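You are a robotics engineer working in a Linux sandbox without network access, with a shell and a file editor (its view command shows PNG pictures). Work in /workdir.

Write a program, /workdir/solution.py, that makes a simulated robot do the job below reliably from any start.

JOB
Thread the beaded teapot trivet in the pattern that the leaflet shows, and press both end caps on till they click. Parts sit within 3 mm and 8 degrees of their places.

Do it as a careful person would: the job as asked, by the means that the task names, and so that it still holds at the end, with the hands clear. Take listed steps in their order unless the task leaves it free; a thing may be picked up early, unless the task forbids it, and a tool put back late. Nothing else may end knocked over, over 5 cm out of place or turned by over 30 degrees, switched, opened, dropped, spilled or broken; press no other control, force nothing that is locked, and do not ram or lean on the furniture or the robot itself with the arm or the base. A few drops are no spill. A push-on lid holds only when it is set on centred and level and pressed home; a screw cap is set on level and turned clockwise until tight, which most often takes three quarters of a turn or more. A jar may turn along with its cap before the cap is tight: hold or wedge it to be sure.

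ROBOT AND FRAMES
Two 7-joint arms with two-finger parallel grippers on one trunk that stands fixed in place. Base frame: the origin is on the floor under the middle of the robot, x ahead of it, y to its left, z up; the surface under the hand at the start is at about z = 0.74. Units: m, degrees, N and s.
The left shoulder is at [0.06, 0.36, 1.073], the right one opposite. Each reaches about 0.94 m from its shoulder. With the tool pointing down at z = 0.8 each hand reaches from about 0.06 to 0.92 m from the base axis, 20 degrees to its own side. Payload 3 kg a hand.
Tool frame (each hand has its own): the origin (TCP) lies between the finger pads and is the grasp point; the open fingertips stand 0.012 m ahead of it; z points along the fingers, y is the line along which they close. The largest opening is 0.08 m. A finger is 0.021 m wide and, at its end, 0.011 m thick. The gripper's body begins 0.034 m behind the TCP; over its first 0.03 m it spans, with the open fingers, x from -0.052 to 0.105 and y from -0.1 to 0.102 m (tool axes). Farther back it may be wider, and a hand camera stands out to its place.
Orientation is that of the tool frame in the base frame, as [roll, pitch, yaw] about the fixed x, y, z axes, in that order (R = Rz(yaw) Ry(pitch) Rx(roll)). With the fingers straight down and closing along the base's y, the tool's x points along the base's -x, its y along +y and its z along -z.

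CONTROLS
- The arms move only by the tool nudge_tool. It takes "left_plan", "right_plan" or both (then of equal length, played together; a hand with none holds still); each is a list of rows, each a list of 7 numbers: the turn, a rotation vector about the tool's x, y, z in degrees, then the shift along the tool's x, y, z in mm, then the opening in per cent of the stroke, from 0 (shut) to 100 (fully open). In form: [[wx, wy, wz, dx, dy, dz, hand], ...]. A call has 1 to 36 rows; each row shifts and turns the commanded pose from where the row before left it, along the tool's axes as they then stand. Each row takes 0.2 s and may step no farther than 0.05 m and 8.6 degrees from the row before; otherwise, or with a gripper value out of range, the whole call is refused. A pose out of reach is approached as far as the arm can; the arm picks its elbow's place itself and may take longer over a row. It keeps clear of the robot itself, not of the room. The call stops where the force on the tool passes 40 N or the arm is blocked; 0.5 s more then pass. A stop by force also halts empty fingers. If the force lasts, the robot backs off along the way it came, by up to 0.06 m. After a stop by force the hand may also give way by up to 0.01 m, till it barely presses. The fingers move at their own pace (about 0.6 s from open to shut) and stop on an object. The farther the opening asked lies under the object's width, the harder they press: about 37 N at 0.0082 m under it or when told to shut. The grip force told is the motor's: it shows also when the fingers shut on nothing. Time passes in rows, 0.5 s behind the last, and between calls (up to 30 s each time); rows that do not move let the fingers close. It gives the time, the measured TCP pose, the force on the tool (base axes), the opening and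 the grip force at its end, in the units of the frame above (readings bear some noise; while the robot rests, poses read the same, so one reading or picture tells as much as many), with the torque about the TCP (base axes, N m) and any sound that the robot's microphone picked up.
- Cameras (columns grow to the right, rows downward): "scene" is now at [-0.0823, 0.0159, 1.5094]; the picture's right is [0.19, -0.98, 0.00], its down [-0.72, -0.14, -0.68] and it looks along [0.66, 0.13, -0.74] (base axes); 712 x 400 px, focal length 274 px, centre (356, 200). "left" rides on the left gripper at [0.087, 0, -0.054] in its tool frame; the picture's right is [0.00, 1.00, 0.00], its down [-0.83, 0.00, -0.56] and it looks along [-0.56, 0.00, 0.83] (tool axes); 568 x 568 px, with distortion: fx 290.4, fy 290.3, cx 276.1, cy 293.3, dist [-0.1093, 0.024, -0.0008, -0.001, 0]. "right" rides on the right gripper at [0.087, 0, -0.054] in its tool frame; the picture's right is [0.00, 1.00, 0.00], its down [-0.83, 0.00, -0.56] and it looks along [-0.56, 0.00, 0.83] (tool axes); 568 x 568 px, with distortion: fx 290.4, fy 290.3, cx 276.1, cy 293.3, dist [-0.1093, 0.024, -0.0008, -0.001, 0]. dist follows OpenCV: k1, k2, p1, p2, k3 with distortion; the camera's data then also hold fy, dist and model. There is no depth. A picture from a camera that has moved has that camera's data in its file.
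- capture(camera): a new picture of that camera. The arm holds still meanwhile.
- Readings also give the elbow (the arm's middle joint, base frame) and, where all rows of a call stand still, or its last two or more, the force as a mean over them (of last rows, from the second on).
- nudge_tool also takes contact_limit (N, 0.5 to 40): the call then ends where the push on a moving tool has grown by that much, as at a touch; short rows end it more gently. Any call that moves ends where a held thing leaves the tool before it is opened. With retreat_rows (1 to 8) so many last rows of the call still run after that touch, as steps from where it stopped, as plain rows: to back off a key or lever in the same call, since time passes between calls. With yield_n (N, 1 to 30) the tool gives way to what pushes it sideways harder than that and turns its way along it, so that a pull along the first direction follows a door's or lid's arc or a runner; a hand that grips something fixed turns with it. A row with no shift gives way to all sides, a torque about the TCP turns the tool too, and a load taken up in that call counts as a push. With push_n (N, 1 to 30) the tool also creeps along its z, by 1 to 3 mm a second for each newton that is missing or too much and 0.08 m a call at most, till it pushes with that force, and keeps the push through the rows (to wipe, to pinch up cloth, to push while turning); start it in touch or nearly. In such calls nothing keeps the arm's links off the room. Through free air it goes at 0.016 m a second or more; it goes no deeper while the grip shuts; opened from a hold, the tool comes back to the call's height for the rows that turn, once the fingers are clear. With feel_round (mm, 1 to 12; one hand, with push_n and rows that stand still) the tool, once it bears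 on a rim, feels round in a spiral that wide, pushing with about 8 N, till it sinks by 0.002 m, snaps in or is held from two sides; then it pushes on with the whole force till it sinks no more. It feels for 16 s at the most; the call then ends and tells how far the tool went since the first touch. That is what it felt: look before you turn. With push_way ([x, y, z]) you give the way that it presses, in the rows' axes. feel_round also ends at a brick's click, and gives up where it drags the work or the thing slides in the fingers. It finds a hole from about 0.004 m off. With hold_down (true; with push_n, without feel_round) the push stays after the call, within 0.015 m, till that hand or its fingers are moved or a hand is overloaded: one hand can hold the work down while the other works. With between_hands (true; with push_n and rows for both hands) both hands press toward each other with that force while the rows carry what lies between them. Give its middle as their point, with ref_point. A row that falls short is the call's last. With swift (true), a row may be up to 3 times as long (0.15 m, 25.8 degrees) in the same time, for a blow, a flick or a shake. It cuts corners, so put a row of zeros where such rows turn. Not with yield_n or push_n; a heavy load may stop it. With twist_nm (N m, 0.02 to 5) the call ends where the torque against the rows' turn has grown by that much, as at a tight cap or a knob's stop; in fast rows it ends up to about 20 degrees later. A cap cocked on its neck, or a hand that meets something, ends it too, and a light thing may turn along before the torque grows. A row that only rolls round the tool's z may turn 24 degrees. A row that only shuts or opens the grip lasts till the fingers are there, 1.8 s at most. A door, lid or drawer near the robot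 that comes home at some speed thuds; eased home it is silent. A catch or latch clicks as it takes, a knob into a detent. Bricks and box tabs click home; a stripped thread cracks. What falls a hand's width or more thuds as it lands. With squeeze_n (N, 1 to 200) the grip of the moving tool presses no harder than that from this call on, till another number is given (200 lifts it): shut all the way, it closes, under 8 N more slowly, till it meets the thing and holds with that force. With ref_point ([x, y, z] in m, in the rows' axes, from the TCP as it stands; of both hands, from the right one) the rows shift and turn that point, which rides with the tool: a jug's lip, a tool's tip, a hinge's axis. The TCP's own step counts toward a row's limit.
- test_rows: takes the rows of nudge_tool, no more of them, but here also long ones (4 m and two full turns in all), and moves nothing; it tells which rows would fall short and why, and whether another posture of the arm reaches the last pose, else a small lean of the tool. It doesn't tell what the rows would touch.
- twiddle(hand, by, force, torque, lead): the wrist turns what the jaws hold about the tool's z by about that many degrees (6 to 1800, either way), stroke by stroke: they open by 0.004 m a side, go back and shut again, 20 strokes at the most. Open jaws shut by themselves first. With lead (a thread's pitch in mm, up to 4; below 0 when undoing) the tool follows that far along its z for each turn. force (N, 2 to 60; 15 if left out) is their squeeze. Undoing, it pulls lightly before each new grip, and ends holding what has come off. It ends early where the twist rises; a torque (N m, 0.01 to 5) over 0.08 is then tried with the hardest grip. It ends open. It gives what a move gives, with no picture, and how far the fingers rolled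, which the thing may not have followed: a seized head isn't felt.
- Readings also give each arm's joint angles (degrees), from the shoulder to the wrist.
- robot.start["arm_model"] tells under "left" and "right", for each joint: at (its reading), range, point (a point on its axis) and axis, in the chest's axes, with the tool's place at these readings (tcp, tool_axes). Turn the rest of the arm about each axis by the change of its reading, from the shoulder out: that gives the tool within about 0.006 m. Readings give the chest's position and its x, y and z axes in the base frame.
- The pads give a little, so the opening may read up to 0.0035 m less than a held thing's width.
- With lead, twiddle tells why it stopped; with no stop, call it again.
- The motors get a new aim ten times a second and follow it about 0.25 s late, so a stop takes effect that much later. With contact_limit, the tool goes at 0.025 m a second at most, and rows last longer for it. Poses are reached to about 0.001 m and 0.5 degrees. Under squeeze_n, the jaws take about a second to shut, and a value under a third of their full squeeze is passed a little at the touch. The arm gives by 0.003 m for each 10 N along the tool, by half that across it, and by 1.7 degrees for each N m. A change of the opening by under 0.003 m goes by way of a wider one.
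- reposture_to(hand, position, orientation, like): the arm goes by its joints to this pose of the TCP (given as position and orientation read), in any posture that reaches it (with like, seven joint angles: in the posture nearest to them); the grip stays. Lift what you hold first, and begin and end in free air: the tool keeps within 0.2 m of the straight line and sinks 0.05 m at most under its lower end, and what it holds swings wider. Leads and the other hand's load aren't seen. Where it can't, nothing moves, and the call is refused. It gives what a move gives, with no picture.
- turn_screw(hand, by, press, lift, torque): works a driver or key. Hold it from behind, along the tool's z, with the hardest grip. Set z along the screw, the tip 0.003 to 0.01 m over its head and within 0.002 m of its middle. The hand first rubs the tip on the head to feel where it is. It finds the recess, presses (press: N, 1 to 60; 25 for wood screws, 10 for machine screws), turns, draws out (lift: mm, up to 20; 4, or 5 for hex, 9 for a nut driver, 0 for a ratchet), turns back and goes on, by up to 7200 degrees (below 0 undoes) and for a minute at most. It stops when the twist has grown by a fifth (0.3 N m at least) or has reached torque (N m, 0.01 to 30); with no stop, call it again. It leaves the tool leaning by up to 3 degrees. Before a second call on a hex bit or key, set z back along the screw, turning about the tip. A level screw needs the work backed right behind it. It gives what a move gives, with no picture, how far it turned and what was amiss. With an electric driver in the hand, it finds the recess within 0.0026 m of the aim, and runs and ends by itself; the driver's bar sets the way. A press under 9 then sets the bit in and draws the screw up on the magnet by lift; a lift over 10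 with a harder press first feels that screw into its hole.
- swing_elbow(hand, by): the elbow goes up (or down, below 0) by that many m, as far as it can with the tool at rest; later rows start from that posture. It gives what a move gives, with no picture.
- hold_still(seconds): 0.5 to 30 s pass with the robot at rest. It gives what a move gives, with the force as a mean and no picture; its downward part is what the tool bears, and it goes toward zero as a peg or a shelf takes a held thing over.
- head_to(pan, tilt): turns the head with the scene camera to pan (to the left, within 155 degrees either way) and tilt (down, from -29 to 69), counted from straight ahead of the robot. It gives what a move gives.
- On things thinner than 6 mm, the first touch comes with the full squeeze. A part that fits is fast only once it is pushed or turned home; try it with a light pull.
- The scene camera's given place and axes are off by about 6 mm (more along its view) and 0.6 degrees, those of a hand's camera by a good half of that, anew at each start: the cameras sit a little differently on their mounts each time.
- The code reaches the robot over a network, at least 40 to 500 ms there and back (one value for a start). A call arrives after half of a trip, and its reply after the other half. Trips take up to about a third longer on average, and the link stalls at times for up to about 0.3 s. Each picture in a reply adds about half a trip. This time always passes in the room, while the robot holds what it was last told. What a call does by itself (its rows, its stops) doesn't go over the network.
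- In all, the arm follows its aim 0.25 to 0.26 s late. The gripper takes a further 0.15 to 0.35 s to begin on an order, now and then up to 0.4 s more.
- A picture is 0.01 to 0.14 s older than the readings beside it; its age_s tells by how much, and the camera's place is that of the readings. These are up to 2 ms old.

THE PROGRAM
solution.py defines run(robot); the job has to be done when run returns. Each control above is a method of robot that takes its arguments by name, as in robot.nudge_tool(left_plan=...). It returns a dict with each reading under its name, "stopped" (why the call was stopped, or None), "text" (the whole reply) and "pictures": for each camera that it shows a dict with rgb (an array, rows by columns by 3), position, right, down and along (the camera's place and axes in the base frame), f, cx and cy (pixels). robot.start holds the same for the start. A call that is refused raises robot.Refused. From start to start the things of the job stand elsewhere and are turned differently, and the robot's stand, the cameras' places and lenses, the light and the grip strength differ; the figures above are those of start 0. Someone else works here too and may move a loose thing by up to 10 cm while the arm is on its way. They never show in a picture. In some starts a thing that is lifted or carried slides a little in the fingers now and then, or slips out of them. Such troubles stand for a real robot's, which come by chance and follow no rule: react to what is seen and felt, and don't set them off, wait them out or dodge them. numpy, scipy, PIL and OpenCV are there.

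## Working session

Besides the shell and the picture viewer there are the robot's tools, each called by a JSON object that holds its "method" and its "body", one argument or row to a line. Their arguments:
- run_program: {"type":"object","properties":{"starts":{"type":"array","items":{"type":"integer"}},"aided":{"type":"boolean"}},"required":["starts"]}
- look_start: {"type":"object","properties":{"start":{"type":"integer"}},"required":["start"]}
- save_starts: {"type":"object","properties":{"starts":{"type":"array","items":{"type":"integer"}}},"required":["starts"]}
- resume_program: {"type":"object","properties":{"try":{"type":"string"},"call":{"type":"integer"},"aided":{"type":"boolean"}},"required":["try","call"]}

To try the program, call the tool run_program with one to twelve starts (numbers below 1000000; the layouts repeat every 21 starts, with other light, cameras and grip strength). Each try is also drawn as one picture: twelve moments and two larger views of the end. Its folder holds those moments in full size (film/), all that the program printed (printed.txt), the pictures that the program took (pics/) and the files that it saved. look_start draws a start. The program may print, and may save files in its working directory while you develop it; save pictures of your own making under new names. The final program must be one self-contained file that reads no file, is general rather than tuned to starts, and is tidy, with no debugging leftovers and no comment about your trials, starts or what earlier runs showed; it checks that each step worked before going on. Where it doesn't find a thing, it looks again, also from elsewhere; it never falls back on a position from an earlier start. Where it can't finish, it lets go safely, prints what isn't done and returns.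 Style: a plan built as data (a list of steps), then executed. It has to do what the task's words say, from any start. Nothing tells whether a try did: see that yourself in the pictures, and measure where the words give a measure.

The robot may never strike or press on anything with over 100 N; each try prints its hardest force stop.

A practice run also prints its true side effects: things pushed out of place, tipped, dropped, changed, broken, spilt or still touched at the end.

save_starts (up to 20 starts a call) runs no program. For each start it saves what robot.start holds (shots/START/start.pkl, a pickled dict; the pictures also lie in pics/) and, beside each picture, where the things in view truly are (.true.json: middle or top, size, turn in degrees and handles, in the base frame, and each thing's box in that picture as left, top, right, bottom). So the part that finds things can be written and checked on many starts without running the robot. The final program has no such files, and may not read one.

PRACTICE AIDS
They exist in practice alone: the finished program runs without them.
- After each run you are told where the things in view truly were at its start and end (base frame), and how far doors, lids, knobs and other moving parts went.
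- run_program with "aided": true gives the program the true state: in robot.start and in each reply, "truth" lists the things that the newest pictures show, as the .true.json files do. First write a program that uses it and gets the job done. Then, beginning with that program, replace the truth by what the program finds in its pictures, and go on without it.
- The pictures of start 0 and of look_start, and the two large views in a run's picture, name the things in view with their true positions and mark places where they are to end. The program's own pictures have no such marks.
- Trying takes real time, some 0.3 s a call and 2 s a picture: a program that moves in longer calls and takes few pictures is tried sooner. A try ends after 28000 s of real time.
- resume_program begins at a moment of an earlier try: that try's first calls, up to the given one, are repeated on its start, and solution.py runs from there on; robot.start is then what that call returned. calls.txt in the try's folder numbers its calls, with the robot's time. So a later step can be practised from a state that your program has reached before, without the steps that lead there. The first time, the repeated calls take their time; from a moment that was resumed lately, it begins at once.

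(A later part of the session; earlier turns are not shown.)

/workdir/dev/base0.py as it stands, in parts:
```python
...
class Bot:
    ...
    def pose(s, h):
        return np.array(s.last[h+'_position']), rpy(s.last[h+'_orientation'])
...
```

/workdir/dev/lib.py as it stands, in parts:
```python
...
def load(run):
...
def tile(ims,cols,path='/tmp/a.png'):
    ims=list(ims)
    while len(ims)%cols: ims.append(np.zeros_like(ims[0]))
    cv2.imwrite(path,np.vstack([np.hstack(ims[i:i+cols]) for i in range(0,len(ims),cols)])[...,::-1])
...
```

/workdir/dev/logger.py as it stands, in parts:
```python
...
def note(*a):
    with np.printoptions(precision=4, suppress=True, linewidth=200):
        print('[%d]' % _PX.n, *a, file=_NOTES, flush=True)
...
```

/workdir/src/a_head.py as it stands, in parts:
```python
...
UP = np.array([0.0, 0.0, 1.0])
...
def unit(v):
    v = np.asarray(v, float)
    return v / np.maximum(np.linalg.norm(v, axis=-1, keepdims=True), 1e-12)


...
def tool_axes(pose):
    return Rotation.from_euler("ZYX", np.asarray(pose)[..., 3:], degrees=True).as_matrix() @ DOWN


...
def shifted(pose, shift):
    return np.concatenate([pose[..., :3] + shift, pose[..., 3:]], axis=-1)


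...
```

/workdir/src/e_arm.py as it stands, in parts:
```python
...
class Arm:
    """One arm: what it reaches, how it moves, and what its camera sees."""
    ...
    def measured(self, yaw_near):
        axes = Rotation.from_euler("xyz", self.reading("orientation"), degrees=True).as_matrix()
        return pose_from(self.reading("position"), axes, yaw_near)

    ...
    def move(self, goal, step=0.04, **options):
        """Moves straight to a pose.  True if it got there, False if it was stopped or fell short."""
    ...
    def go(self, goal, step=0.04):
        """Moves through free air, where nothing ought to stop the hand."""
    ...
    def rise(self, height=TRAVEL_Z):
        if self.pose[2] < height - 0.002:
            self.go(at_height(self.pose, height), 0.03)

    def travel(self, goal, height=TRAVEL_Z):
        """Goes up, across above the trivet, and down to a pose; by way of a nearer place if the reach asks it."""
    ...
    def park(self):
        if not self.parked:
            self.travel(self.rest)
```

```bash
cd /workdir && cut -c1-230 runs/010_start7/notes.txt | head -120; echo; cut -c1-230 runs/010_start19/notes.txt | tail -22
```

```text
[13] mount right [ 0.9473  2.4744 -0.0223 -3.1318 -0.9302 -1.5098] 43
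[26] mount left [-2.3774  5.1952  2.0957 -3.02   -1.2329  1.4076] 42
[32] frame [0.6048 0.055  0.1661] 184 0.75 0.00017175012512029919
[32] WORLD [0.635 0.055] [0.6048 0.055  0.1661]
[32]     thin pale bar [0.7685 0.0159 0.7573] 3.0 [ 0.0444 -0.999  -0.0021]
[32]     thick dark bar [0.6837 0.1797 0.7599] 3.0 [ 0.979  -0.2039  0.002 ]
[32]     red bead [ 0.6554 -0.192   0.7632] 6.0 
[32]     red bead [ 0.6905 -0.137   0.7633] 7.2 
[32]     red bead [ 0.6985 -0.0861  0.7636] 7.2 
[32]     cream bead [ 0.5503 -0.3221  0.7633] 4.2 
[32]     cream bead [ 0.8015 -0.1162  0.7635] 7.2 
[32]     black bead [ 0.6964 -0.256   0.763 ] 4.8 
[32]     black bead [ 0.7044 -0.184   0.7631] 7.2 
[32]     green bead [ 0.7606 -0.2112  0.7628] 5.67 
[32]     end cap [0.6595 0.0448 0.7605] 6.18 
[32]     red bead [0.7567 0.2687 0.7633] 7.2 
[32]     cream bead [0.807  0.2566 0.7633] 4.8 
[32]     cream bead [0.7387 0.3206 0.7633] 7.2 
[32]     black bead [0.5696 0.3826 0.763 ] 4.73 
[32]     black bead [0.5014 0.4257 0.7627] 3.6 
[32]     green bead [0.6346 0.3017 0.7629] 5.13 
[32]     green bead [0.6337 0.2406 0.7629] 3.33 
[32]     green bead [0.6617 0.3906 0.7629] 3.6 
[32]     end cap [0.6146 0.4046 0.7605] 4.6 
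[39] axis red bead [-0.0393  0.1185  0.9922] 1.21 1
[39] pick red bead [ 0.6986 -0.0861  0.7636] left [  0.6986  -0.0861   0.7686 -90.       0.       0.    ] 0.038400000000000004 -1.5 0.06 err [ 0.1923 -1.1083  0.8313]
[42] gap 0.0226
[47] held [0.9959 0.     4.7391] [ 2.106   0.2319 -1.5241] 0.34 0.8166666666666667 0.4906082123751622 9.171581555022202 0.7318200556825796
[49] thread 0 36.3 None [-0.5, -0.1, -0.3]
[53] frame [ 0.605   0.055  -0.0136] 88 0.8068181818181818 5.131079301240114e-05
[53] refit [ 0.605   0.055  -0.0136]
[53] seat 0 [ 0.461  -0.2917  0.4186] 0.62 0.95 0.312103489873711
[56] axis cream bead [-0.0618  0.0967  0.9934] 0.7 1
[56] pick cream bead [0.7388 0.3207 0.7632] left [  0.7388   0.3207   0.7682 -90.       0.       0.    ] 0.038400000000000004 -1.5 0.06 err [ 1.6415 -1.4544 -0.9393]
[59] gap 0.0229
[64] held [0.2824 0.     5.882 ] [ 4.0365  0.14   -3.0636] 0.44 0.8833333333333333 0.8100698582171791 10.159515218028217 0.4090605652034843
[66] thread 1 29.5 None [-0.3, 0.6, -0.1]
[70] frame [ 0.605   0.055  -0.0274] 88 0.8977272727272727 4.2343693830979525e-05
[70] refit [ 0.605   0.055  -0.0274]
[70] seat 1 [-1.6704  0.5828  5.8865] 0.08 0.95 0.6566872707389977
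[73] axis cream bead [-0.0077  0.0721  0.9974] 0.83 1
[73] pick cream bead [0.8069 0.2568 0.7632] left [   0.8069    0.2568    0.7682 -130.        0.        0.    ] 0.038400000000000004 -1.38 0.06 err [ 0.5441 -1.6229  0.4203]
[76] gap 0.0233
[81] held [-0.2192  0.      5.1844] [ 3.5992  0.185  -2.8157] 0.52 0.8833333333333333 0.7645168742419355 9.381206646530194 0.43275798065668625
[83] thread 2 27.0 None [0.1, 0.1, 0.4]
[87] frame [ 0.6047  0.0553 -0.0259] 88 0.8977272727272727 4.8870810896253246e-05
[87] refit [ 0.6047  0.0553 -0.0259]
[87] seat 2 [-1.6753  2.2007  6.2661] 0.58 0.9833333333333333 0.6818515326230254
[90] axis red bead [-0.062   0.1115  0.9918] 1.22 1
[90] pick red bead [0.7568 0.2688 0.7634] left [  0.7568   0.2688   0.7684 -90.       0.       0.    ] 0.038400000000000004 -1.5 0.06 err [ 1.0486 -1.8737  1.7132]
[93] gap 0.0228
[98] held [0.614  0.     5.1117] [ 2.4212  0.2469 -1.5811] 0.34 0.8333333333333334 0.443798336972137 7.956105907711088 0.7357909450864916
[100] thread 3 35.5 None [0.0, 0.8, -0.3]
[104] frame [ 0.6049  0.0553 -0.0471] 88 0.9204545454545454 5.876468648459197e-05
[104] refit [ 0.6049  0.0553 -0.0471]
[104] seat 3 [ 0.4793 -2.4964 -4.5184] 0.92 0.9666666666666667 0.449147937047972
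[107] axis black bead [-0.0499  0.1089  0.9928] 1.23 1
[107] pick black bead [0.5696 0.3825 0.7631] left [  0.5696   0.3825   0.7681 -90.       0.       0.    ] 0.038400000000000004 -1.5 0.06 err [ 0.3157 -2.4591  1.9242]
[110] gap 0.0224
[115] held [-0.2115  0.      5.7445] [ 2.2122  0.1079 -1.7845] 0.34 0.8833333333333333 0.6302356506749989 9.037553666377955 0.7538229968355359
[117] thread 4 37.7 None [-0.3, 0.3, 0.2]
[121] frame [0.6048 0.0552 0.0008] 88 0.9431818181818182 4.996113406571188e-05
[121] refit [0.6048 0.0552 0.0008]
[121] seat 4 [-0.0443 -0.4071 -0.4872] 0.48 0.9 0.4333576298907021
[124] axis green bead [-0.0785  0.0798  0.9937] 0.79 1
[124] pick green bead [0.6337 0.2407 0.7627] left [  0.6337   0.2407   0.7677 -90.       0.       0.    ] 0.038400000000000004 -1.5 0.06 err [ 0.6366 -1.2062  1.4012]
[127] gap 0.023
[132] held [1.1226 0.     5.4868] [ 1.9668  0.269  -1.8731] 0.59 1.0 0.6301332776212846 9.948836614783044 0.476893577386662
[134] thread 5 28.4 None [0.4, 0.3, 0.1]
[138] frame [ 0.6048  0.0552 -0.0312] 88 0.9659090909090909 3.7766842197889814e-05
[138] refit [ 0.6048  0.0552 -0.0312]
[138] seat 5 [-0.6856  0.7829  1.9407] 0.6 0.95 0.4560062364883407
[141] axis green bead [-0.0749  0.0712  0.9946] 0.82 1
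[141] pick green bead [0.6349 0.3017 0.763 ] left [  0.6349   0.3017   0.768  -90.       0.       0.    ] 0.038400000000000004 -1.5 0.06 err [ 1.4862 -1.2185  0.7088]
[144] gap 0.0228
[149] held [0.9995 0.     5.8291] [ 1.9217  0.207  -2.1164] 0.76 0.9333333333333333 0.6136195208050796 9.222763098870374 0.45815192485743356
[151] thread 6 29.1 None [0.9, 0.8, -0.3]
[155] frame [ 0.6047  0.0549 -0.09  ] 86 0.9883720930232558 4.163129771193999e-05
[155] refit [ 0.6047  0.0549 -0.09  ]
[155] seat 6 [-0.446  -0.7778  1.8143] 1.26 0.9166666666666666 0.5521009815164666
[159] axis black bead [-0.0641 -0.043   0.997 ] 1.37 1
[159] pick black bead [ 0.7045 -0.1838  0.7635] right [ 0.7045 -0.1838  0.7685 70.      0.      0.    ] 0.038400000000000004 -1.44 0.06 err [0.2204 0.3383 0.4429]
[162] gap 0.0224
[167] held [-0.0053  0.      4.8108] [ 2.116  -0.0812 -2.1935] 0.66 0.9333333333333333 0.3696007767367316 5.311889820044681 1.307519970406162
[169] thread 7 36.1 None [-0.9, 0.9, 0.0]
[173] frame [0.6044 0.0551 0.1889] 84 0.9880952380952381 3.168902437557992e-05
[173] refit [0.6044 0.0551 0.1889]
[173] seat 7 [-0.9844  0.9761  2.4849] 0.88 0.95 0.5121679680891262
[177] pick thin pale bar [0.7691 0.0159 0.7567] left [  0.7682   0.0358   0.7657 -87.5293   0.       0.    ] 0.034 -1.09 0.06 err [ 1.5969 -1.3669  0.1169]
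[180] gap 0.0188
[185] TROUBLE the thin pale bar has moved in the fingers
[186] spot [  0.725    0.0692   0.7662 -90.       0.       0.    ] 0.24
[189] TROUBLE the left hand was stopped: stopped in row 5 (left hand): the force on the tool passed its limit at 40 N (the readings are from after the stop); the commanded pose is now the measured one
[190] spot [  0.725    0.0692   0.7662 -90.       0.       0.    ] 0.01
[193] TROUBLE the left hand was stopped: stopped in row 5 (left hand): the force on the tool passed its limit at 51 N (the readings are from after the stop); the commanded pose is now the measured one
[194] spot [  0.725    0.0692   0.7662 -90.       0.       0.    ] 0.02
[197] TROUBLE the left hand was stopped: stopped in row 5 (left hand): the force on the tool passed its limit at 51 N (the readings are from after the stop); the commanded pose is now the measured one
[198] spot [  0.725    0.0692   0.7662 -90.       0.       0.    ] 0.02
[201] TROUBLE the left hand was stopped: stopped in row 5 (left hand): the force on the tool passed its limit at 54 N (the readings are from after the stop); the commanded pose is now the measured one
[202] spot [  0.725    0.0692   0.7662 -90.       0.       0.    ] 0.02
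[205] TROUBLE the left hand was stopped: stopped in row 5 (left hand): the force on the tool passed its limit at 50 N (the readings are from after the stop); the commanded pose is now the measured one
[206] spot [  0.725    0.0692   0.7662 -90.       0.       0.    ] 0.02
[209] TROUBLE the left hand was stopped: stopped in row 5 (left hand): the force on the tool passed its limit at 54 N (the readings are from after the stop); the commanded pose is now the measured one
[210] spot [  0.725    0.0692   0.7662 -90.       0.       0.    ] 0.02
[213] TROUBLE the left hand was stopped: stopped in row 5 (left hand): the force on the tool passed its limit at 54 N (the readings are from after the stop); the commanded pose is now the measured one
[214] spot [  0.725    0.0692   0.7662 -90.       0.       0.    ] 0.02
[217] TROUBLE the left hand was stopped: stopped in row 5 (left hand): the force on the tool passed its limit at 53 N (the readings are from after the stop); the commanded pose is now the measured one
[218] spot [  0.725    0.0692   0.7662 -90.       0.       0.    ] 0.02
[221] TROUBLE the left hand was stopped: stopped in row 5 (left hand): the force on the tool passed its limit at 52 N (the readings are from after the stop); the commanded pose is now the measured one
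[222] spot [  0.725    0.0692   0.7662 -90.       0.       0.    ] 0.02
[225] TROUBLE the left hand was stopped: stopped in row 5 (left hand): the force on the tool passed its limit at 52 N (the readings are from after the stop); the commanded pose is now the measured one
[226] spot [  0.725    0.0692   0.7662 -90.       0.       0.    ] 0.01
[229] TROUBLE the left hand was stopped: stopped in row 5 (left hand): the force on the tool passed its limit at 52 N (the readings are from after the stop); the commanded pose is now the measured one
[230] spot [  0.725    0.0692   0.7662 -90.       0.       0.    ] 0.02
[233] TROUBLE the left hand was stopped: stopped in row 5 (left hand): the force on the tool passed its limit at 55 N (the readings are from after the stop); the commanded pose is now the measured one
[234] spot [  0.725    0.0692   0.7662 -90.       0.       0.    ] 0.02
[237] TROUBLE the left hand was stopped: stopped in row 5 (left hand): the force on the tool passed its limit at 53 N (the readings are from after the stop); the commanded pose is now the measured one
[238] spot [  0.725    0.0692   0.7662 -90.       0.       0.    ] 0.02
[241] TROUBLE the left hand was stopped: stopped in row 5 (left hand): the force on the tool passed its limit at 46 N (the readings are from after the stop); the commanded pose is now the measured one
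[242] spot [  0.725    0.0692   0.7662 -90.       0.       0.    ] 0.02

    trouble = carry_out(job, skill, arguments)
  File "solution.py", line 1629, in carry_out
    skill(*arguments)
    ~~~~~^^^^^^^^^^^^
  File "solution.py", line 1591, in fit
    (self.press_cap if PATTERN[step][0] is CAP else self.thread)(step)
    ~~~~~~~~~~~~~~~~~~~~~~~~~~~~~~~~~~~~~~~~~~~~~~~~~~~~~~~~~~~~^^^^^^
  File "solution.py", line 1563, in thread
    self.bring_over_rods(step)
    ~~~~~~~~~~~~~~~~~~~~^^^^^^
  File "solution.py", line 1547, in bring_over_rods
    self.fetch(kind)
    ~~~~~~~~~~^^^^^^
  File "solution.py", line 1532, in fetch
    if self.pick(part, grip, True):
       ~~~~~~~~~^^^^^^^^^^^^^^^^^^
  File "solution.py", line 1464, in pick
    world.failed.remove(grip)
    ~~~~~~~~~~~~~~~~~~~^^^^^^
  File "<string>", line 15, in __eq__
ValueError: The truth value of an array with more than one element is ambiguous. Use a.any() or a.all()
```

View /workdir/runs/010_start7/film.png

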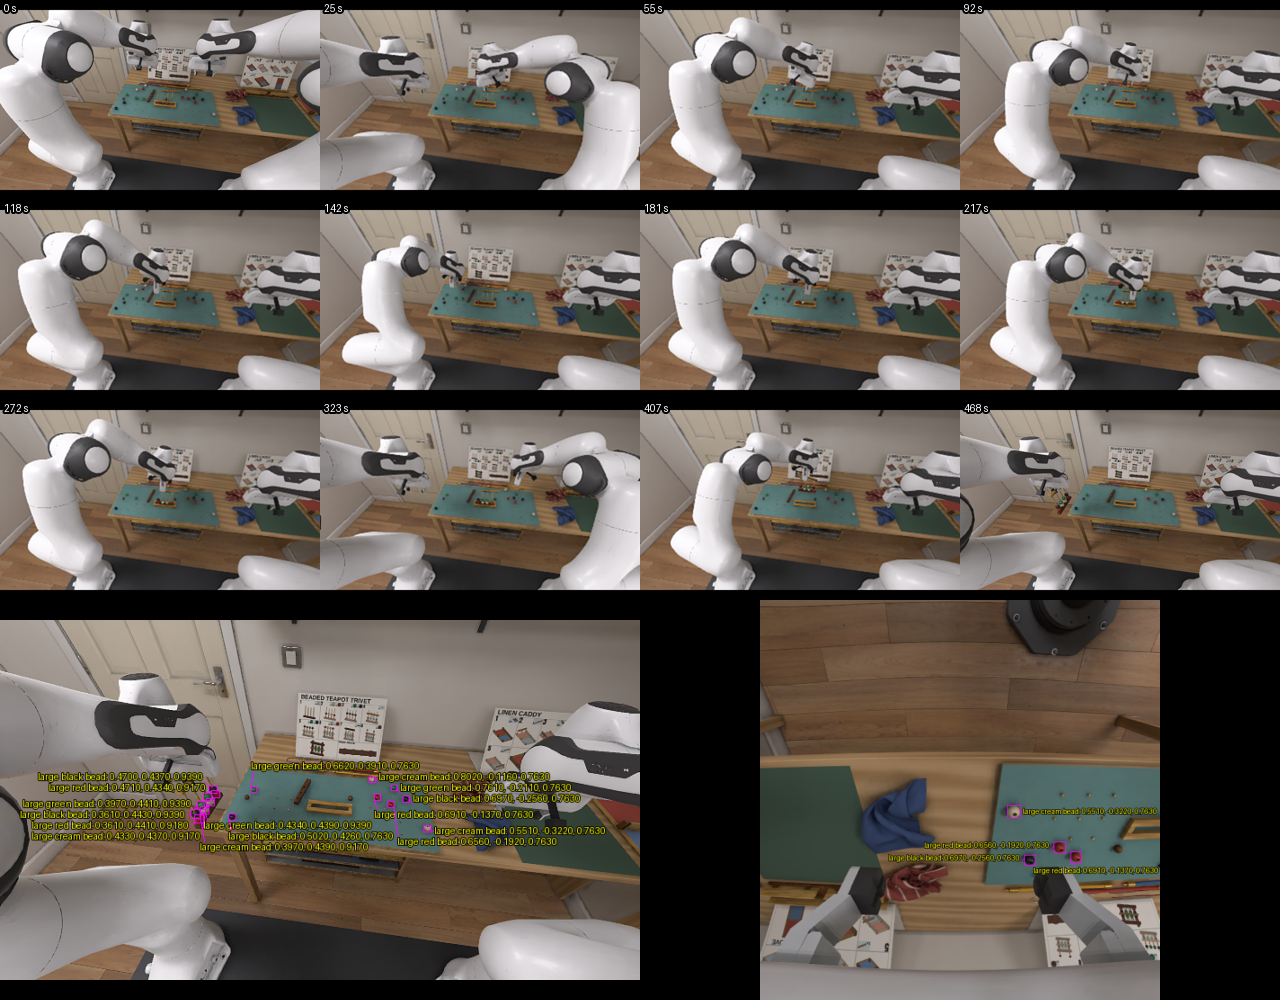

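```bash
cd /workdir && cat > dev/show.py <<'EOF'
exec(open('dev/lib.py').read())
run='runs/'+sys.argv[1]; a,b=int(sys.argv[2]),int(sys.argv[3])
d,sh=load(run)
for e in d['log']:
    if a<=e['n']<=b:
        o=e['out']; kw=e['kw']
        if e['call']=='capture': print(e['n'],'capture',kw); continue
        h='left' if 'left_plan' in kw else 'right'
        rows=np.array(kw.get(h+'_plan',[[0]*7]))
        print(e['n'],h[0],len(rows),rows[:,:6].sum(0).round(1),round(rows[-1,6]),{k:v for k,v in kw.items() if 'plan' not in k},'t',o['time'],o[h+'_position'],o[h+'_orientation'],'F',o[h+'_contact_force'],o[h+'_finger_gap'],(o['stopped'] or '')[:90], [l for l in o['text'].split('\n') if 'heard' in l or 'reach' in l])
ims=[s['pic']['rgb'] for s in sh if a<=s['n']<=b]
if ims: tile(ims[:6],min(3,len(ims)))
EOF
python3 dev/show.py 010_start7 175 190
```

```text
175 l 17 [   0.     0.    87.5 -490.7  -58.3  105. ] 43 {} t 358.8 [0.7698, 0.0351, 0.9358] [179.8, -0.2, 92.5] F [-1.2, -0.6, -0.6] 0.0345  []
176 l 6 [  0.   0.   0.  -0.   0. 109.] 43 {} t 360.5 [0.7694, 0.0357, 0.8272] [179.8, -0.2, 92.5] F [-0.6, 0.9, 0.3] 0.0345  []
177 capture {'camera': 'left'}
178 l 2 [ 0.   0.   0.   1.  -1.2  0. ] 43 {} t 362.4 [0.7683, 0.0366, 0.8273] [179.8, -0.2, 92.5] F [1.3, 0.4, -0.5] 0.0345  []
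179 l 15 [ 0.   0.   0.   0.   0.  60.4] 43 {'contact_limit': 4} t 365.9 [0.7684, 0.0357, 0.767] [179.8, -0.2, 92.5] F [0.5, -0.2, -1.0] 0.0345  []
180 l 2 [0. 0. 0. 0. 0. 0.] 0 {} t 367.3 [0.7684, 0.0358, 0.767] [179.8, -0.2, 92.5] F [0.6, -0.2, -0.8] 0.0188  []
181 l 8 [  0.   0.   0.   0.   0. -60.] 0 {} t 369.5 [0.7677, 0.0361, 0.8275] [179.8, -0.2, 92.5] F [0.2, -0.2, -0.1] 0.0187  []
182 l 6 [   0.     0.     0.     0.     0.  -109.4] 0 {} t 371.2 [0.7678, 0.035, 0.9371] [-180.0, 0.0, 92.5] F [-0.3, 0.1, -0.2] 0.0187  []
183 l 7 [   0.     0.     2.3   41.3 -160.9    0. ] 0 {} t 373.3 [0.6057, 0.0718, 0.9369] [-180.0, -0.2, 90.2] F [1.0, 0.7, 0.0] 0.0187  []
184 l 3 [ 0.   0.   0.   0.   0.  18.3] 0 {} t 374.5 [0.6059, 0.0722, 0.9196] [179.9, 0.2, 90.2] F [-0.5, 0.4, 1.8] 0.0187  []
185 capture {'camera': 'left'}
186 l 4 [  0.    0.    0.    0.    0.  -18.3] 0 {} t 376.1 [0.6059, 0.0727, 0.9375] [179.9, 0.0, 90.2] F [1.0, -0.2, -1.0] 0.0187  []
187 l 3 [  0.   0.   0.   0.   0. -15.] 0 {} t 377.7 [0.606, 0.0729, 0.9527] [179.9, 0.0, 90.2] F [-0.5, 0.7, -1.5] 0.0187  []
188 l 6 [  0.    0.    0.2  -5.2 120.3   0. ] 0 {} t 379.5 [0.7267, 0.0685, 0.9522] [179.9, -0.1, 90.2] F [-0.5, 0.1, -1.3] 0.0187  []
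189 l 6 [ 0.   0.   0.   0.   0.  93.8] 0 {} t 380.9 [0.7307, 0.0664, 0.8993] [178.5, 0.0, 89.9] F [0.1, 0.8, 3.3] 0.0188 stopped in row 5 (left hand): the force on the tool passed its limit at 40 N (the readings []
190 l 6 [  0.    0.    0.    0.    0.9 -35.7] 0 {} t 382.7 [0.7314, 0.067, 0.9344] [178.7, 0.1, 89.9] F [0.1, 0.6, -0.8] 0.0188  []
```

View /tmp/a.png

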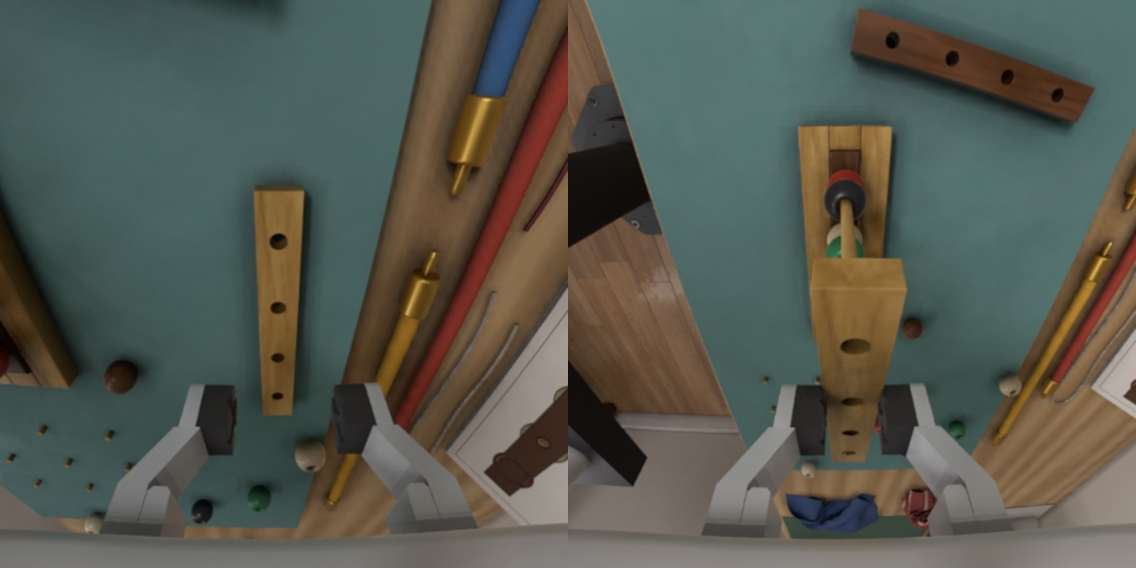

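```bash
cd /workdir && cat > /tmp/x.py <<'EOF'
def run(robot):
    robot.start.setdefault
    n=lambda rows,**k: robot.nudge_tool(left_plan=rows,**k)
    print(robot.start['left_position'], robot.start['left_finger_gap'], robot.start['left_gripper_force'], 'arm_model' in robot.start, list(robot.start.get('pictures',{})))
    r=n([[0,0,0,0,0,-10,0]]*6); robot.capture(camera='left'); print(r['time'],r['left_gripper_force'],r['left_finger_gap'])
    r=robot.hold_still(seconds=4); robot.capture(camera='left'); print(r['time'],r['left_contact_force'],r['left_ft_torque'])
    r=n([[0,0,0,0,0,-30,0]]*3+[[0,0,0,0,0,-10,0]]*2); robot.capture(camera='left'); print(r['time'])
    r=n([[0,0,0,0,-30,0,0]]*3+[[0,0,0,0,-10,0,0]]*2); robot.capture(camera='left'); print(r['time'])
    r=n([[0,0,0,0,30,0,0]]*3+[[0,0,0,0,10,0,0]]*2); robot.capture(camera='left'); print(r['time'])
    r=robot.hold_still(seconds=10); robot.capture(camera='left'); print(r['time'],r['left_contact_force'],r['left_ft_torque'])
EOF
cat /tmp/x.py dev/logger.py > solution.py
```

```text
(no output)
```

{"method": "resume_program", "body": {
  "try": "010_start7",
  "call": 180,
  "aided": true
}}

```text
start 7: the program ran to its end; ended at 388 s after 12 calls; force stops 0; side effects: tv spacer is still touched; picture: runs/011_start7/film.png
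truly, at the start (base frame, m): large red bead middle [0.691, -0.137, 0.763], turned 37.0 degrees; large cream bead middle [0.802, -0.116, 0.763], turned 25.0 degrees; large cream bead middle [0.551, -0.322, 0.763], turned 167.0 degrees; large red bead middle [0.757, 0.269, 0.763], turned 23.0 degrees; large black bead middle [0.705, -0.184, 0.763], turned -102.0 degrees; large green bead middle [0.635, 0.302, 0.763], turned -136.0 degrees; large green bead middle [0.761, -0.211, 0.763], turned 139.0 degrees; large black bead middle [0.697, -0.256, 0.763], turned -135.0 degrees; large black bead middle [0.502, 0.426, 0.763], turned 34.0 degrees; large green bead middle [0.662, 0.391, 0.763], turned -114.0 degrees; large green bead middle [0.634, 0.241, 0.763], turned -134.0 degrees; large black bead middle [0.57, 0.383, 0.763], turned -37.0 degrees; large red bead middle [0.699, -0.086, 0.763], turned -98.0 degrees; large cream bead middle [0.807, 0.257, 0.763], turned -87.0 degrees; large cream bead middle [0.739, 0.321, 0.763], turned 114.0 degrees; large red bead middle [0.656, -0.192, 0.763], turned -86.0 degrees
truly, at the end (base frame, m): large red bead middle [0.691, -0.137, 0.763], turned 37.0 degrees; large cream bead middle [0.551, -0.322, 0.763], turned 167.0 degrees; large red bead middle [0.605, 0.002, 0.779], turned 23.0 degrees; large black bead middle [0.604, 0.0, 0.801], turned -71.0 degrees; large green bead middle [0.605, 0.036, 0.801], turned -136.0 degrees; large green bead middle [0.761, -0.211, 0.763], turned 139.0 degrees; large black bead middle [0.697, -0.256, 0.763], turned -135.0 degrees; large black bead middle [0.502, 0.426, 0.763], turned 34.0 degrees; large green bead middle [0.662, 0.391, 0.763], turned -114.0 degrees; large green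 bead middle [0.604, 0.072, 0.801], turned -135.0 degrees; large black bead middle [0.604, 0.109, 0.801], turned -36.0 degrees; large red bead middle [0.605, 0.109, 0.779], turned -99.0 degrees; large cream bead middle [0.605, 0.038, 0.779], turned -47.0 degrees; large cream bead middle [0.605, 0.073, 0.779], turned 114.0 degrees; large red bead middle [0.656, -0.192, 0.763], turned -86.0 degrees; thin pale bar middle [0.768, 0.019, 0.913], turned -87.0 degrees
[0.7691, 0.0358, 0.7673] 0.0189 44.2 True []
367.7 43.7 0.0188
372.4 [0.2, 0.8, 0.4] [0.0, -0.04, -0.02]
374.1
375.8
377.5
388.2 [-1.2, 0.1, 0.2] [-0.02, 0.03, -0.01]
calls 12 pics 6 real s 34 cpu 1
```

```bash
cd /workdir && python3 - <<'EOF'
exec(open('dev/lib.py').read())
d,sh=load('011_start7')
tile([s['pic']['rgb'][150:500,134:434] for s in sh],6)
for s in sh: print([t for t in s['truth'] if 'bar' in t['name']])
EOF
python3 dev/show.py 010_start19 33 50 >/tmp/o.txt; cp /tmp/a.png /tmp/b.png; python3 - <<'EOF'
exec(open('/workdir/dev/lib.py').read())
d,sh=load('011_start7')
tile([s['pic']['rgb'][150:500,134:434] for s in sh],6)
EOF
cat /tmp/o.txt; grep -v "     " runs/010_start19/notes.txt | cut -c1-200 | head -32
```

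```text
33 l 8 [  0.    0.  -40.  -73.5  68.   27.7] 48 {} t 97.1 [0.6776, -0.0536, 0.9349] [179.8, -0.2, 89.7] F [-0.5, -0.3, -0.1] 0.0383  []
34 l 5 [ 0.   0.   0.   0.   0.  76.4] 48 {} t 98.9 [0.677, -0.0528, 0.8583] [-179.9, -0.1, 90.2] F [0.3, -1.5, 0.1] 0.0383  []
35 capture {'camera': 'left'}
36 l 2 [0.  0.  0.  1.8 0.4 0. ] 48 {} t 101.5 [0.6779, -0.0515, 0.8584] [-179.9, 0.0, 90.2] F [0.5, 0.4, -0.4] 0.0383  []
37 l 20 [ 0.   0.   0.   0.   0.  88.1] 48 {'contact_limit': 4} t 104.6 [0.6771, -0.0523, 0.812] [-179.8, -0.2, 90.2] F [0.2, -1.0, 0.5] 0.0383 stopped in row 12 (left hand): the force on the tool changed by as much as was asked; the  []
38 l 13 [   0.     0.     0.     0.4   -0.4 -123. ] 48 {} t 108.0 [0.6769, -0.0514, 0.9345] [-179.9, 0.0, 90.2] F [-0.6, 0.3, 0.8] 0.0383  []
39 l 17 [  -0.    -0.4  -89.8  496.1  112.1 -104. ] 48 {} t 115.0 [0.4013, 0.4419, 1.0367] [-179.9, 0.4, 179.6] F [0.7, 0.7, -0.8] 0.0383  []
40 r 15 [  -6.3   -8.   -89.7 -409.2   95.1  133.4] 48 {} t 118.7 [0.6746, -0.0529, 0.9333] [179.8, 7.8, -89.6] F [-1.0, -0.1, -0.8] 0.0384  []
41 r 5 [-0.   0.   0.  10.6  0.  75.5] 48 {} t 120.5 [0.6746, -0.0526, 0.8572] [179.8, 7.8, -89.7] F [0.2, 0.3, 0.4] 0.0384  []
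42 capture {'camera': 'right'}
43 r 3 [ 0.   0.   0.   1.  -2.8 -0.1] 48 {} t 123.3 [0.6775, -0.0542, 0.8572] [179.8, 7.8, -89.7] F [0.3, 0.8, -0.5] 0.0384  []
44 r 21 [ 0.   0.   0.  12.4 -0.  88.3] 48 {'contact_limit': 4} t 128.3 [0.6768, -0.0544, 0.767] [179.8, 7.8, -89.7] F [-0.2, 0.3, 0.3] 0.0384  []
45 r 2 [0. 0. 0. 0. 0. 0.] 0 {} t 130.1 [0.6767, -0.0544, 0.767] [179.8, 7.8, -89.7] F [-0.2, 0.6, 0.0] 0.023  []
46 r 10 [  0.    0.    0.  -12.5   0.  -89.1] 0 {} t 132.8 [0.6777, -0.0542, 0.8567] [179.8, 7.8, -89.7] F [-0.8, 0.6, 0.3] 0.023  []
47 r 6 [  0.    0.    0.  -12.6   0.  -89.5] 0 {} t 135.2 [0.6783, -0.054, 0.9478] [179.8, 7.8, -89.7] F [0.7, -0.4, 0.2] 0.023  []
48 r 3 [  0.    0.    0.   15.4 -33.4  -2.2] 0 {} t 136.6 [0.7111, -0.0696, 0.9469] [179.8, 7.8, -89.7] F [-0.7, 0.6, -0.1] 0.023  []
49 r 7 [  0.    0.    0.   17.1  -0.  121.9] 0 {} t 138.8 [0.7108, -0.0695, 0.8243] [179.8, 7.8, -89.7] F [0.7, 0.9, 0.4] 0.023  []
50 r 13 [ 0.   0.   0.   7.9 -2.6 50.3] 0 {'contact_limit': 3} t 142.2 [0.7123, -0.0703, 0.7734] [179.8, 7.8, -89.7] F [0.4, 1.1, -0.3] 0.023  []
[13] mount right [-3.46   -1.071   0.1297  0.9226  0.4208 -1.4659] 46
[26] mount left [-5.0874 -1.1076  6.3542 -1.6845 -3.9353 -9.2344] 43
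[32] frame [0.6542 0.0551 0.1827] 211 0.6919431279620853 0.0001545661290563964
[32] WORLD [0.683 0.057] [0.6542 0.0551 0.1827]
[35] axis red bead [-0.011   0.0693  0.9975] 1.24 1
[37] TROUBLE the fingers met something on the way to the red bead
[42] axis red bead [-0.0279 -0.1197  0.9924] 1.54 1
[45] gap 0.023
[51] down [-0.2847 -1.1104 -0.0155] stopped in row 8 (right hand): the force on the tool changed by as much as was asked; the commanded pose now lies on the row's line, as far along as the tool got [1
[58] axis end cap [ 0.2502  0.854  -0.4561] 0.02 1
[61] gap 0.0188
[67] down [ 1.3805 -0.1284 -0.5126] stopped in row 10 (right hand): the force on the tool changed by as much as was asked; the commanded pose now lies on the row's line, as far along as the tool got [
[74] axis red bead [-0.0354 -0.0597  0.9976] 1.18 1
[77] gap 0.0231
[84] thread 0 36.4 None [0.5, -0.7, -0.5]
[88] frame [0.654  0.056  0.1078] 88 0.9772727272727273 3.7356234987392825e-05
[88] refit [0.654  0.056  0.1078]
[88] seat 0 [-0.6322  0.8542  1.0466] 1.29 0.9166666666666666 0.33613884953305795
[92] axis cream bead [0.0172 0.1171 0.993 ] 0.84 1
[94] TROUBLE the fingers met something on the way to the cream bead
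[98] axis cream bead [-0.1515  0.0685  0.9861] 0.6 1
[101] gap 0.0233
[101] Traceback (most recent call last):
  File "solution.py", line 1678, in run
    _run(_PX)
    ~~~~^^^^^
  File "solution.py", line 1640, in run
    trouble = carry_out(job, skill, arguments)
  File "solution.py", line 1629, in carry_out
    skill(*arguments)
    ~~~~~^^^^^^^^^^^^
  File "solution.py", line 1591, in fitTraceback (most recent call last):
  File "<stdin>", line 2, in <module>
  File "<string>", line 15, in load
IndexError: list index out of range
Traceback (most recent call last):
  File "<stdin>", line 2, in <module>
  File "<string>", line 15, in load
IndexError: list index out of range
```

View /tmp/a.png

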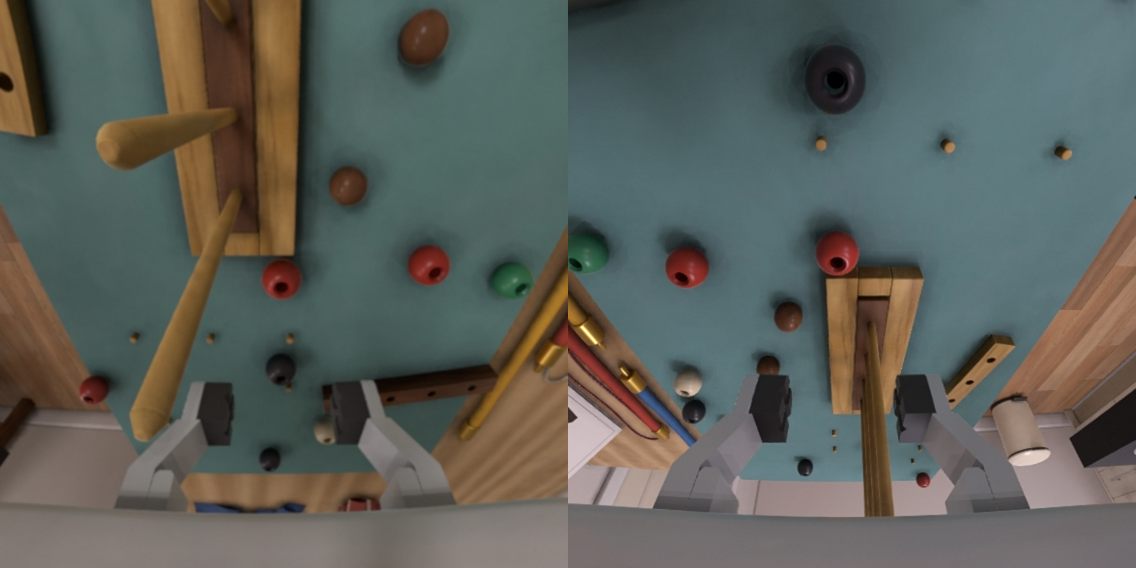

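```bash
cd /workdir && sed -i 's/key=lambda f:int(os.path.basename(f).split(._.)\[0\]))\[3:\]/key=lambda f:int(os.path.basename(f).split("_")[0]))/' dev/lib.py && grep -n "files=" dev/lib.py; python3 dev/show.py 010_start19 90 101; python3 - <<'EOF'
exec(open('/workdir/dev/lib.py').read())
d,sh=load('011_start7')
tile([s['pic']['rgb'][150:500,134:434] for s in sh],6)
for s in sh: print([t for t in s['truth'] if 'bar' in t['name']])
EOF
```

```text
10:    files=sorted(glob.glob(run+'/pics/*.png'),key=lambda f:int(os.path.basename(f).split("_")[0]))
11:    files=files[len(files)-sum(len(e['pics']) for e in d['log']):]
90 l 17 [   0.     0.   110.  -388.8   56.9  105. ] 48 {} t 232.6 [0.7367, 0.1243, 0.9347] [179.4, -0.2, 69.6] F [-0.8, 0.0, 0.0] 0.0383  []
91 l 6 [ -0.   -0.   -0.    0.   -0.  106.2] 48 {} t 234.5 [0.7379, 0.1258, 0.8291] [179.9, 0.4, 69.3] F [2.4, 1.3, 1.7] 0.0383  []
92 capture {'camera': 'left'}
93 l 2 [0.  0.  0.  0.9 0.2 0. ] 48 {} t 236.8 [0.7384, 0.126, 0.8283] [179.9, 0.3, 69.4] F [1.1, 1.3, 1.3] 0.0383  []
94 l 14 [ 0.   0.   0.   0.   0.  58.7] 48 {'contact_limit': 4} t 238.4 [0.7381, 0.1268, 0.8186] [-180.0, 0.5, 69.0] F [1.4, 0.4, -0.2] 0.0383 stopped in row 4 (left hand): the force on the tool changed by as much as was asked; the c []
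95 l 12 [   0.     0.     0.    -1.     0.  -116.4] 48 {} t 241.6 [0.7366, 0.1253, 0.9349] [179.5, 0.2, 69.6] F [0.6, 0.1, -0.5] 0.0383  []
96 l 14 [ -0.4   0.5 -81.   -1.1  -1.1   0. ] 48 {} t 245.7 [0.7365, 0.1239, 0.9351] [179.3, 0.4, 150.6] F [-0.7, -0.1, -0.9] 0.0383  []
97 l 6 [  0.    0.    0.    0.    0.  106.2] 48 {} t 247.7 [0.7365, 0.124, 0.8292] [179.3, 0.3, 150.6] F [0.6, -0.4, -0.9] 0.0383  []
98 capture {'camera': 'left'}
99 l 2 [0.  0.  0.  0.7 1.9 0. ] 48 {} t 250.0 [0.737, 0.1266, 0.8294] [179.3, 0.4, 150.6] F [-0.3, 0.5, -0.2] 0.0383  []
100 l 15 [ 0.  0.  0.  0.  0. 59.] 48 {'contact_limit': 4} t 253.7 [0.7383, 0.1264, 0.7703] [179.3, 0.4, 150.6] F [0.4, 0.0, 0.1] 0.0383  []
101 l 2 [0. 0. 0. 0. 0. 0.] 0 {} t 255.3 [0.7383, 0.1264, 0.7702] [179.3, 0.4, 150.6] F [0.1, 1.0, 0.7] 0.0233  []
[]
[]
[]
[]
[]
[]
```

View /tmp/a.png

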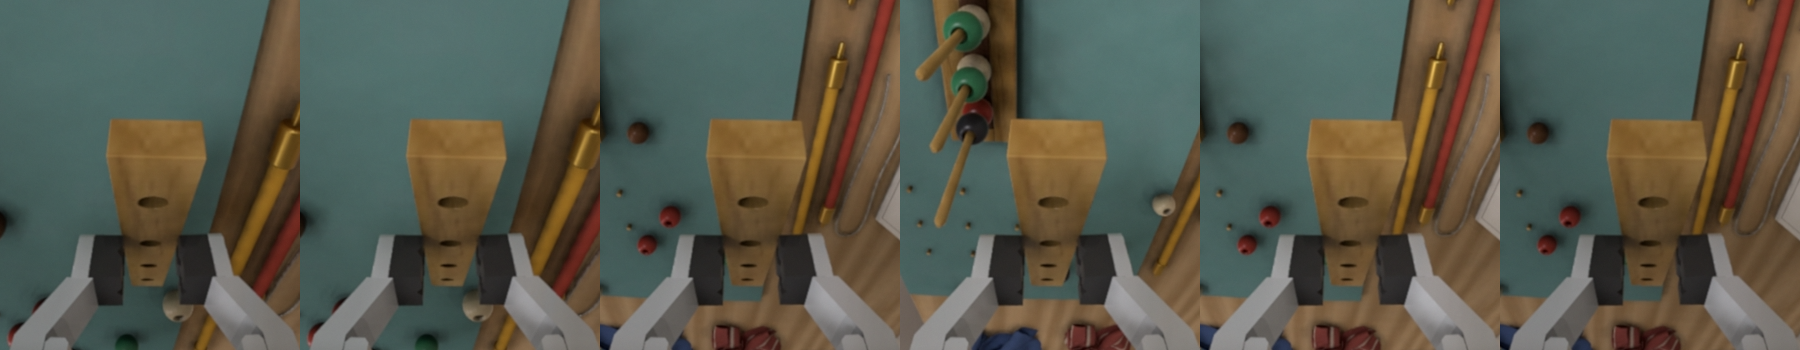

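```bash
cd /workdir && cat > /tmp/x.py <<'EOF'
def run(robot):
    arm=Arm(robot,'left'); arm.pose=arm.measured(-130.0); arm.opening=0.038
    rod=np.array([0.6541,0.1091])
    def pose_for(x,y,z,yaw):
        p=np.array([0,0,0.8945+z,yaw,0,0.]); p[:2]=rod-(tool_axes(p)@[x,y,0])[:2]; return p
    def local():
        p=arm.measured(arm.pose[3]); return (np.array([*rod,0.8945])-p[:3])@tool_axes(p)
    Z=(-0.042,-0.055,-0.068,-0.085,-0.105)
    def probe(yaw,lines):
        for (a,b) in lines:
            arm.travel(pose_for(*a,-0.0,yaw)+[0,0,0.04,0,0,0])
            res=[]; a=np.array(a); b=np.array(b); way=unit(b-a); cur=a
            for z in Z[::-1]:
                ok=arm.move(pose_for(*cur,z,yaw),0.01,contact_limit=3)
                if not ok: res.append(('down',(local()*1000).round(1))); arm.move(shifted(arm.pose,UP*0.004)); continue
                ok=arm.move(pose_for(*b,z,yaw),0.002,contact_limit=2)
                l=local(); res.append((l*1000).round(1) if not ok else 'free')
                cur=l[:2]-way*0.004
                arm.move(pose_for(*cur,z,yaw))
            note(yaw,res)
    probe(-90,[((-0.075,y),(-0.015,y)) for y in (0,-0.03,-0.05,-0.072,-0.092,0.05,0.085)])
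    probe(0,[((x,-0.125),(x,-0.09)) for x in (0,)]+[((x,-0.06),(x,-0.002)) for x in (0.07,0.095)])
    probe(90,[((0.075,y),(0.015,y)) for y in (-0.035,-0.05,-0.072,-0.092,0.05,0.085)]+[((0.135,0),(0.08,0))])
    arm.rise()
EOF
cat src/a_head.py src/b_view.py src/e_arm.py /tmp/x.py dev/logger.py > solution.py
```

```text
(no output)
```

{"method": "resume_program", "body": {
  "try": "010_start19",
  "call": 31,
  "aided": true
}}

```text
start 19: the program ran to its end; ended at 729 s after 318 calls; force stops 0; side effects: none; picture: runs/012_start19/film.png
truly, at the start (base frame, m): large red bead middle [0.678, -0.053, 0.763], turned 34.0 degrees; large cream bead middle [0.52, -0.31, 0.763], turned 70.0 degrees; large cream bead middle [0.724, -0.228, 0.763], turned -96.0 degrees; large red bead middle [0.533, 0.417, 0.763], turned 109.0 degrees; large black bead middle [0.667, -0.289, 0.763], turned -60.0 degrees; large green bead middle [0.635, 0.268, 0.763], turned -141.0 degrees; large green bead middle [0.832, -0.054, 0.763], turned -15.0 degrees; large black bead middle [0.678, -0.136, 0.763], turned -147.0 degrees; large black bead middle [0.836, 0.152, 0.763], turned -37.0 degrees; large green bead middle [0.623, 0.378, 0.763], turned 97.0 degrees; large green bead middle [0.806, 0.199, 0.763], turned -10.0 degrees; large black bead middle [0.731, 0.337, 0.763], turned -67.0 degrees; large red bead middle [0.769, -0.043, 0.763], turned -84.0 degrees; large cream bead middle [0.738, 0.125, 0.763], turned 48.0 degrees; large cream bead middle [0.819, 0.091, 0.763], turned 96.0 degrees; large red bead middle [0.513, -0.167, 0.763], turned -125.0 degrees
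truly, at the end (base frame, m): large red bead middle [0.678, -0.053, 0.763], turned 34.0 degrees; large cream bead middle [0.52, -0.31, 0.763], turned 70.0 degrees; large cream bead middle [0.724, -0.228, 0.763], turned -96.0 degrees; large red bead middle [0.533, 0.417, 0.763], turned 109.0 degrees; large black bead middle [0.667, -0.289, 0.763], turned -60.0 degrees; large green bead middle [0.635, 0.268, 0.763], turned -141.0 degrees; large green bead middle [0.832, -0.054, 0.763], turned -15.0 degrees; large black bead middle [0.678, -0.136, 0.763], turned -147.0 degrees; large black bead middle [0.836, 0.152, 0.763], turned -37.0 degrees; large green bead middle [0.623, 0.378, 0.763], turned 97.0 degrees; large green bead middle [0.806, 0.199, 0.763], turned -10.0 degrees; large black bead middle [0.731, 0.337, 0.763], turned -67.0 degrees; large red bead middle [0.769, -0.043, 0.763], turned -84.0 degrees; large cream bead middle [0.738, 0.125, 0.763], turned 48.0 degrees; large cream bead middle [0.819, 0.091, 0.763], turned 96.0 degrees; large red bead middle [0.513, -0.167, 0.763], turned -125.0 degrees
calls 318 pics 0 real s 732 cpu 2
```

```bash
cd /workdir && sed 's/array//g' runs/012_start19/notes.txt
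```

```text
[17] -90 [([ -55.2,   -0.6, -103.3]), ([-53.7,  -0.2, -85.5]), ([-51.9,   0.3, -68.3]), ([-40.8,   0.3, -54.8]), ([-18.5,   0.5, -42.1])]
[35] -90 [([ -49.8,  -30.5, -104.4]), ([-34.2, -30.1, -84.4]), ([-17.4, -30.3, -68. ]), 'free', 'free']
[53] -90 [([ -50.1,  -49.5, -105.7]), ([-42.3, -49.4, -84.9]), ([-29.8, -49.9, -67.8]), 'free', 'free']
[71] -90 [([ -47. ,  -71.4, -104.5]), ([-42.3, -71.4, -85.4]), ([-38.9, -71.4, -68.3]), ([-41.8, -72.2, -53.5]), ([-42.2, -71.5, -43.5])]
[89] -90 [([ -40.7,  -91.6, -104.8]), ([-38.6, -92.3, -84.3]), ([-36.9, -92.2, -68.5]), ([-33.2, -91.5, -55. ]), ([-24.8, -91.5, -41.7])]
[107] -90 [([ -48.9,   50. , -104.3]), ([-38.6,  48.9, -85.5]), ([-20.2,  51.1, -67.2]), 'free', 'free']
[125] -90 [([ -32. ,   84.9, -105.1]), ([-31.3,  85. , -84.6]), ([-30.5,  84.7, -68.4]), ([-33.4,  84.2, -55.8]), 'free']
[143] 0 [([  -0.6, -111.2, -105.1]), ([ -1.5, -97.8, -82.7]), 'free', 'free', ([  1. , -91.6, -42.8])]
[161] 0 [([  70.2,   -5.4, -105.8]), 'free', 'free', 'free', 'free']
[179] 0 [([  94.3,  -13.8, -104.4]), ([ 94.5, -13.9, -84.9]), ([ 95.6,  -7.8, -68.1]), 'free', 'free']
[197] 90 [([  50.9,  -35.3, -104. ]), ([ 54.8, -34.8, -85.2]), ([ 51.9, -35.1, -67.6]), ([ 45.9, -35.5, -55. ]), ([ 37.5, -35.1, -42.6])]
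[217] 90 [([  54.4,  -49.9, -104.4]), ([ 42.6, -50.4, -85.1]), ([ 25.4, -49.9, -67.7]), 'free', 'free']
[237] 90 [([  45.5,  -72.1, -105.6]), ([ 43. , -71.8, -84.2]), ([ 35.7, -72.3, -67.8]), ([ 36.3, -72.1, -54.8]), ([ 37.7, -71.8, -42.1])]
[257] 90 [([  36. ,  -92.6, -105.9]), ([ 34.8, -91.8, -85.3]), ([ 32.8, -92.1, -67.7]), ([ 33. , -92.5, -54.2]), ([ 17.6, -92.8, -42.1])]
[277] 90 [([  52.4,   50.1, -104.6]), ([ 38.5,  50.7, -85.2]), ([ 20.2,  50.1, -67.8]), 'free', 'free']
[297] 90 [([  39.6,   85.7, -104.3]), ([ 39.7,  86.1, -85.7]), ([ 37.7,  84.8, -68.2]), ([ 34.9,  84.4, -53.9]), ([ 23.4,  84.3, -43.3])]
[317] 90 [([ 110.5,    1. , -103.8]), ([105.4,   0.1, -84.6]), ([109.3,  -0.1, -67.7]), ([101.3,   0.4, -56.2]), 'free']
```

```bash
cd /workdir && cat > /tmp/x.py <<'EOF'
def run(robot):
    arm=Arm(robot,'left'); right=Arm(robot,'right'); right.park(); arm.opening=0.038
    rod=np.array([0.605,0.109])
    rng=np.random.default_rng(int(robot.start['pictures']['left']['f']*1000))
    def pose_for(x,y,z,yaw):
        p=np.array([0,0,0.8945+z,yaw,0,0.]); p[:2]=rod-(tool_axes(p)@[x,y,0])[:2]; return p
    def local():
        p=arm.measured(arm.pose[3]); return (np.array([*rod,0.8945])-p[:3])@tool_axes(p)
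    groups=[(90,[(rng.uniform(0.018,0.062),rng.choice([-1,1])*rng.uniform(0.02,0.105)) for _ in range(15)]),
            (0,[(rng.uniform(0.035,0.12),-rng.uniform(0,0.035)) for _ in range(7)]+[(rng.uniform(-0.03,0.03),-rng.uniform(0.09,0.115)) for _ in range(3)]),
            (-90,[(-rng.uniform(0.018,0.062),rng.uniform(-0.105,0.105)) for _ in range(17)])]
    for yaw,pts in groups:
        arm.travel(pose_for(*pts[0],0.04,yaw))
        for x,y in sorted(pts,key=lambda p:p[1]):
            z0=0.02 if arm.pose[2]>0.91 or yaw==0 else -0.028
            arm.go(pose_for(x,y,z0,yaw))
            ok=arm.move(pose_for(x,y,-0.105,yaw),0.005,contact_limit=4)
            note('P',yaw,*(local()*1000).round(1),int(ok))
            arm.go(pose_for(x,y,0.02 if yaw==0 else -0.028,yaw))
    arm.rise()
EOF
cat src/a_head.py src/b_view.py src/e_arm.py /tmp/x.py dev/logger.py > solution.py
```

```text
(no output)
```

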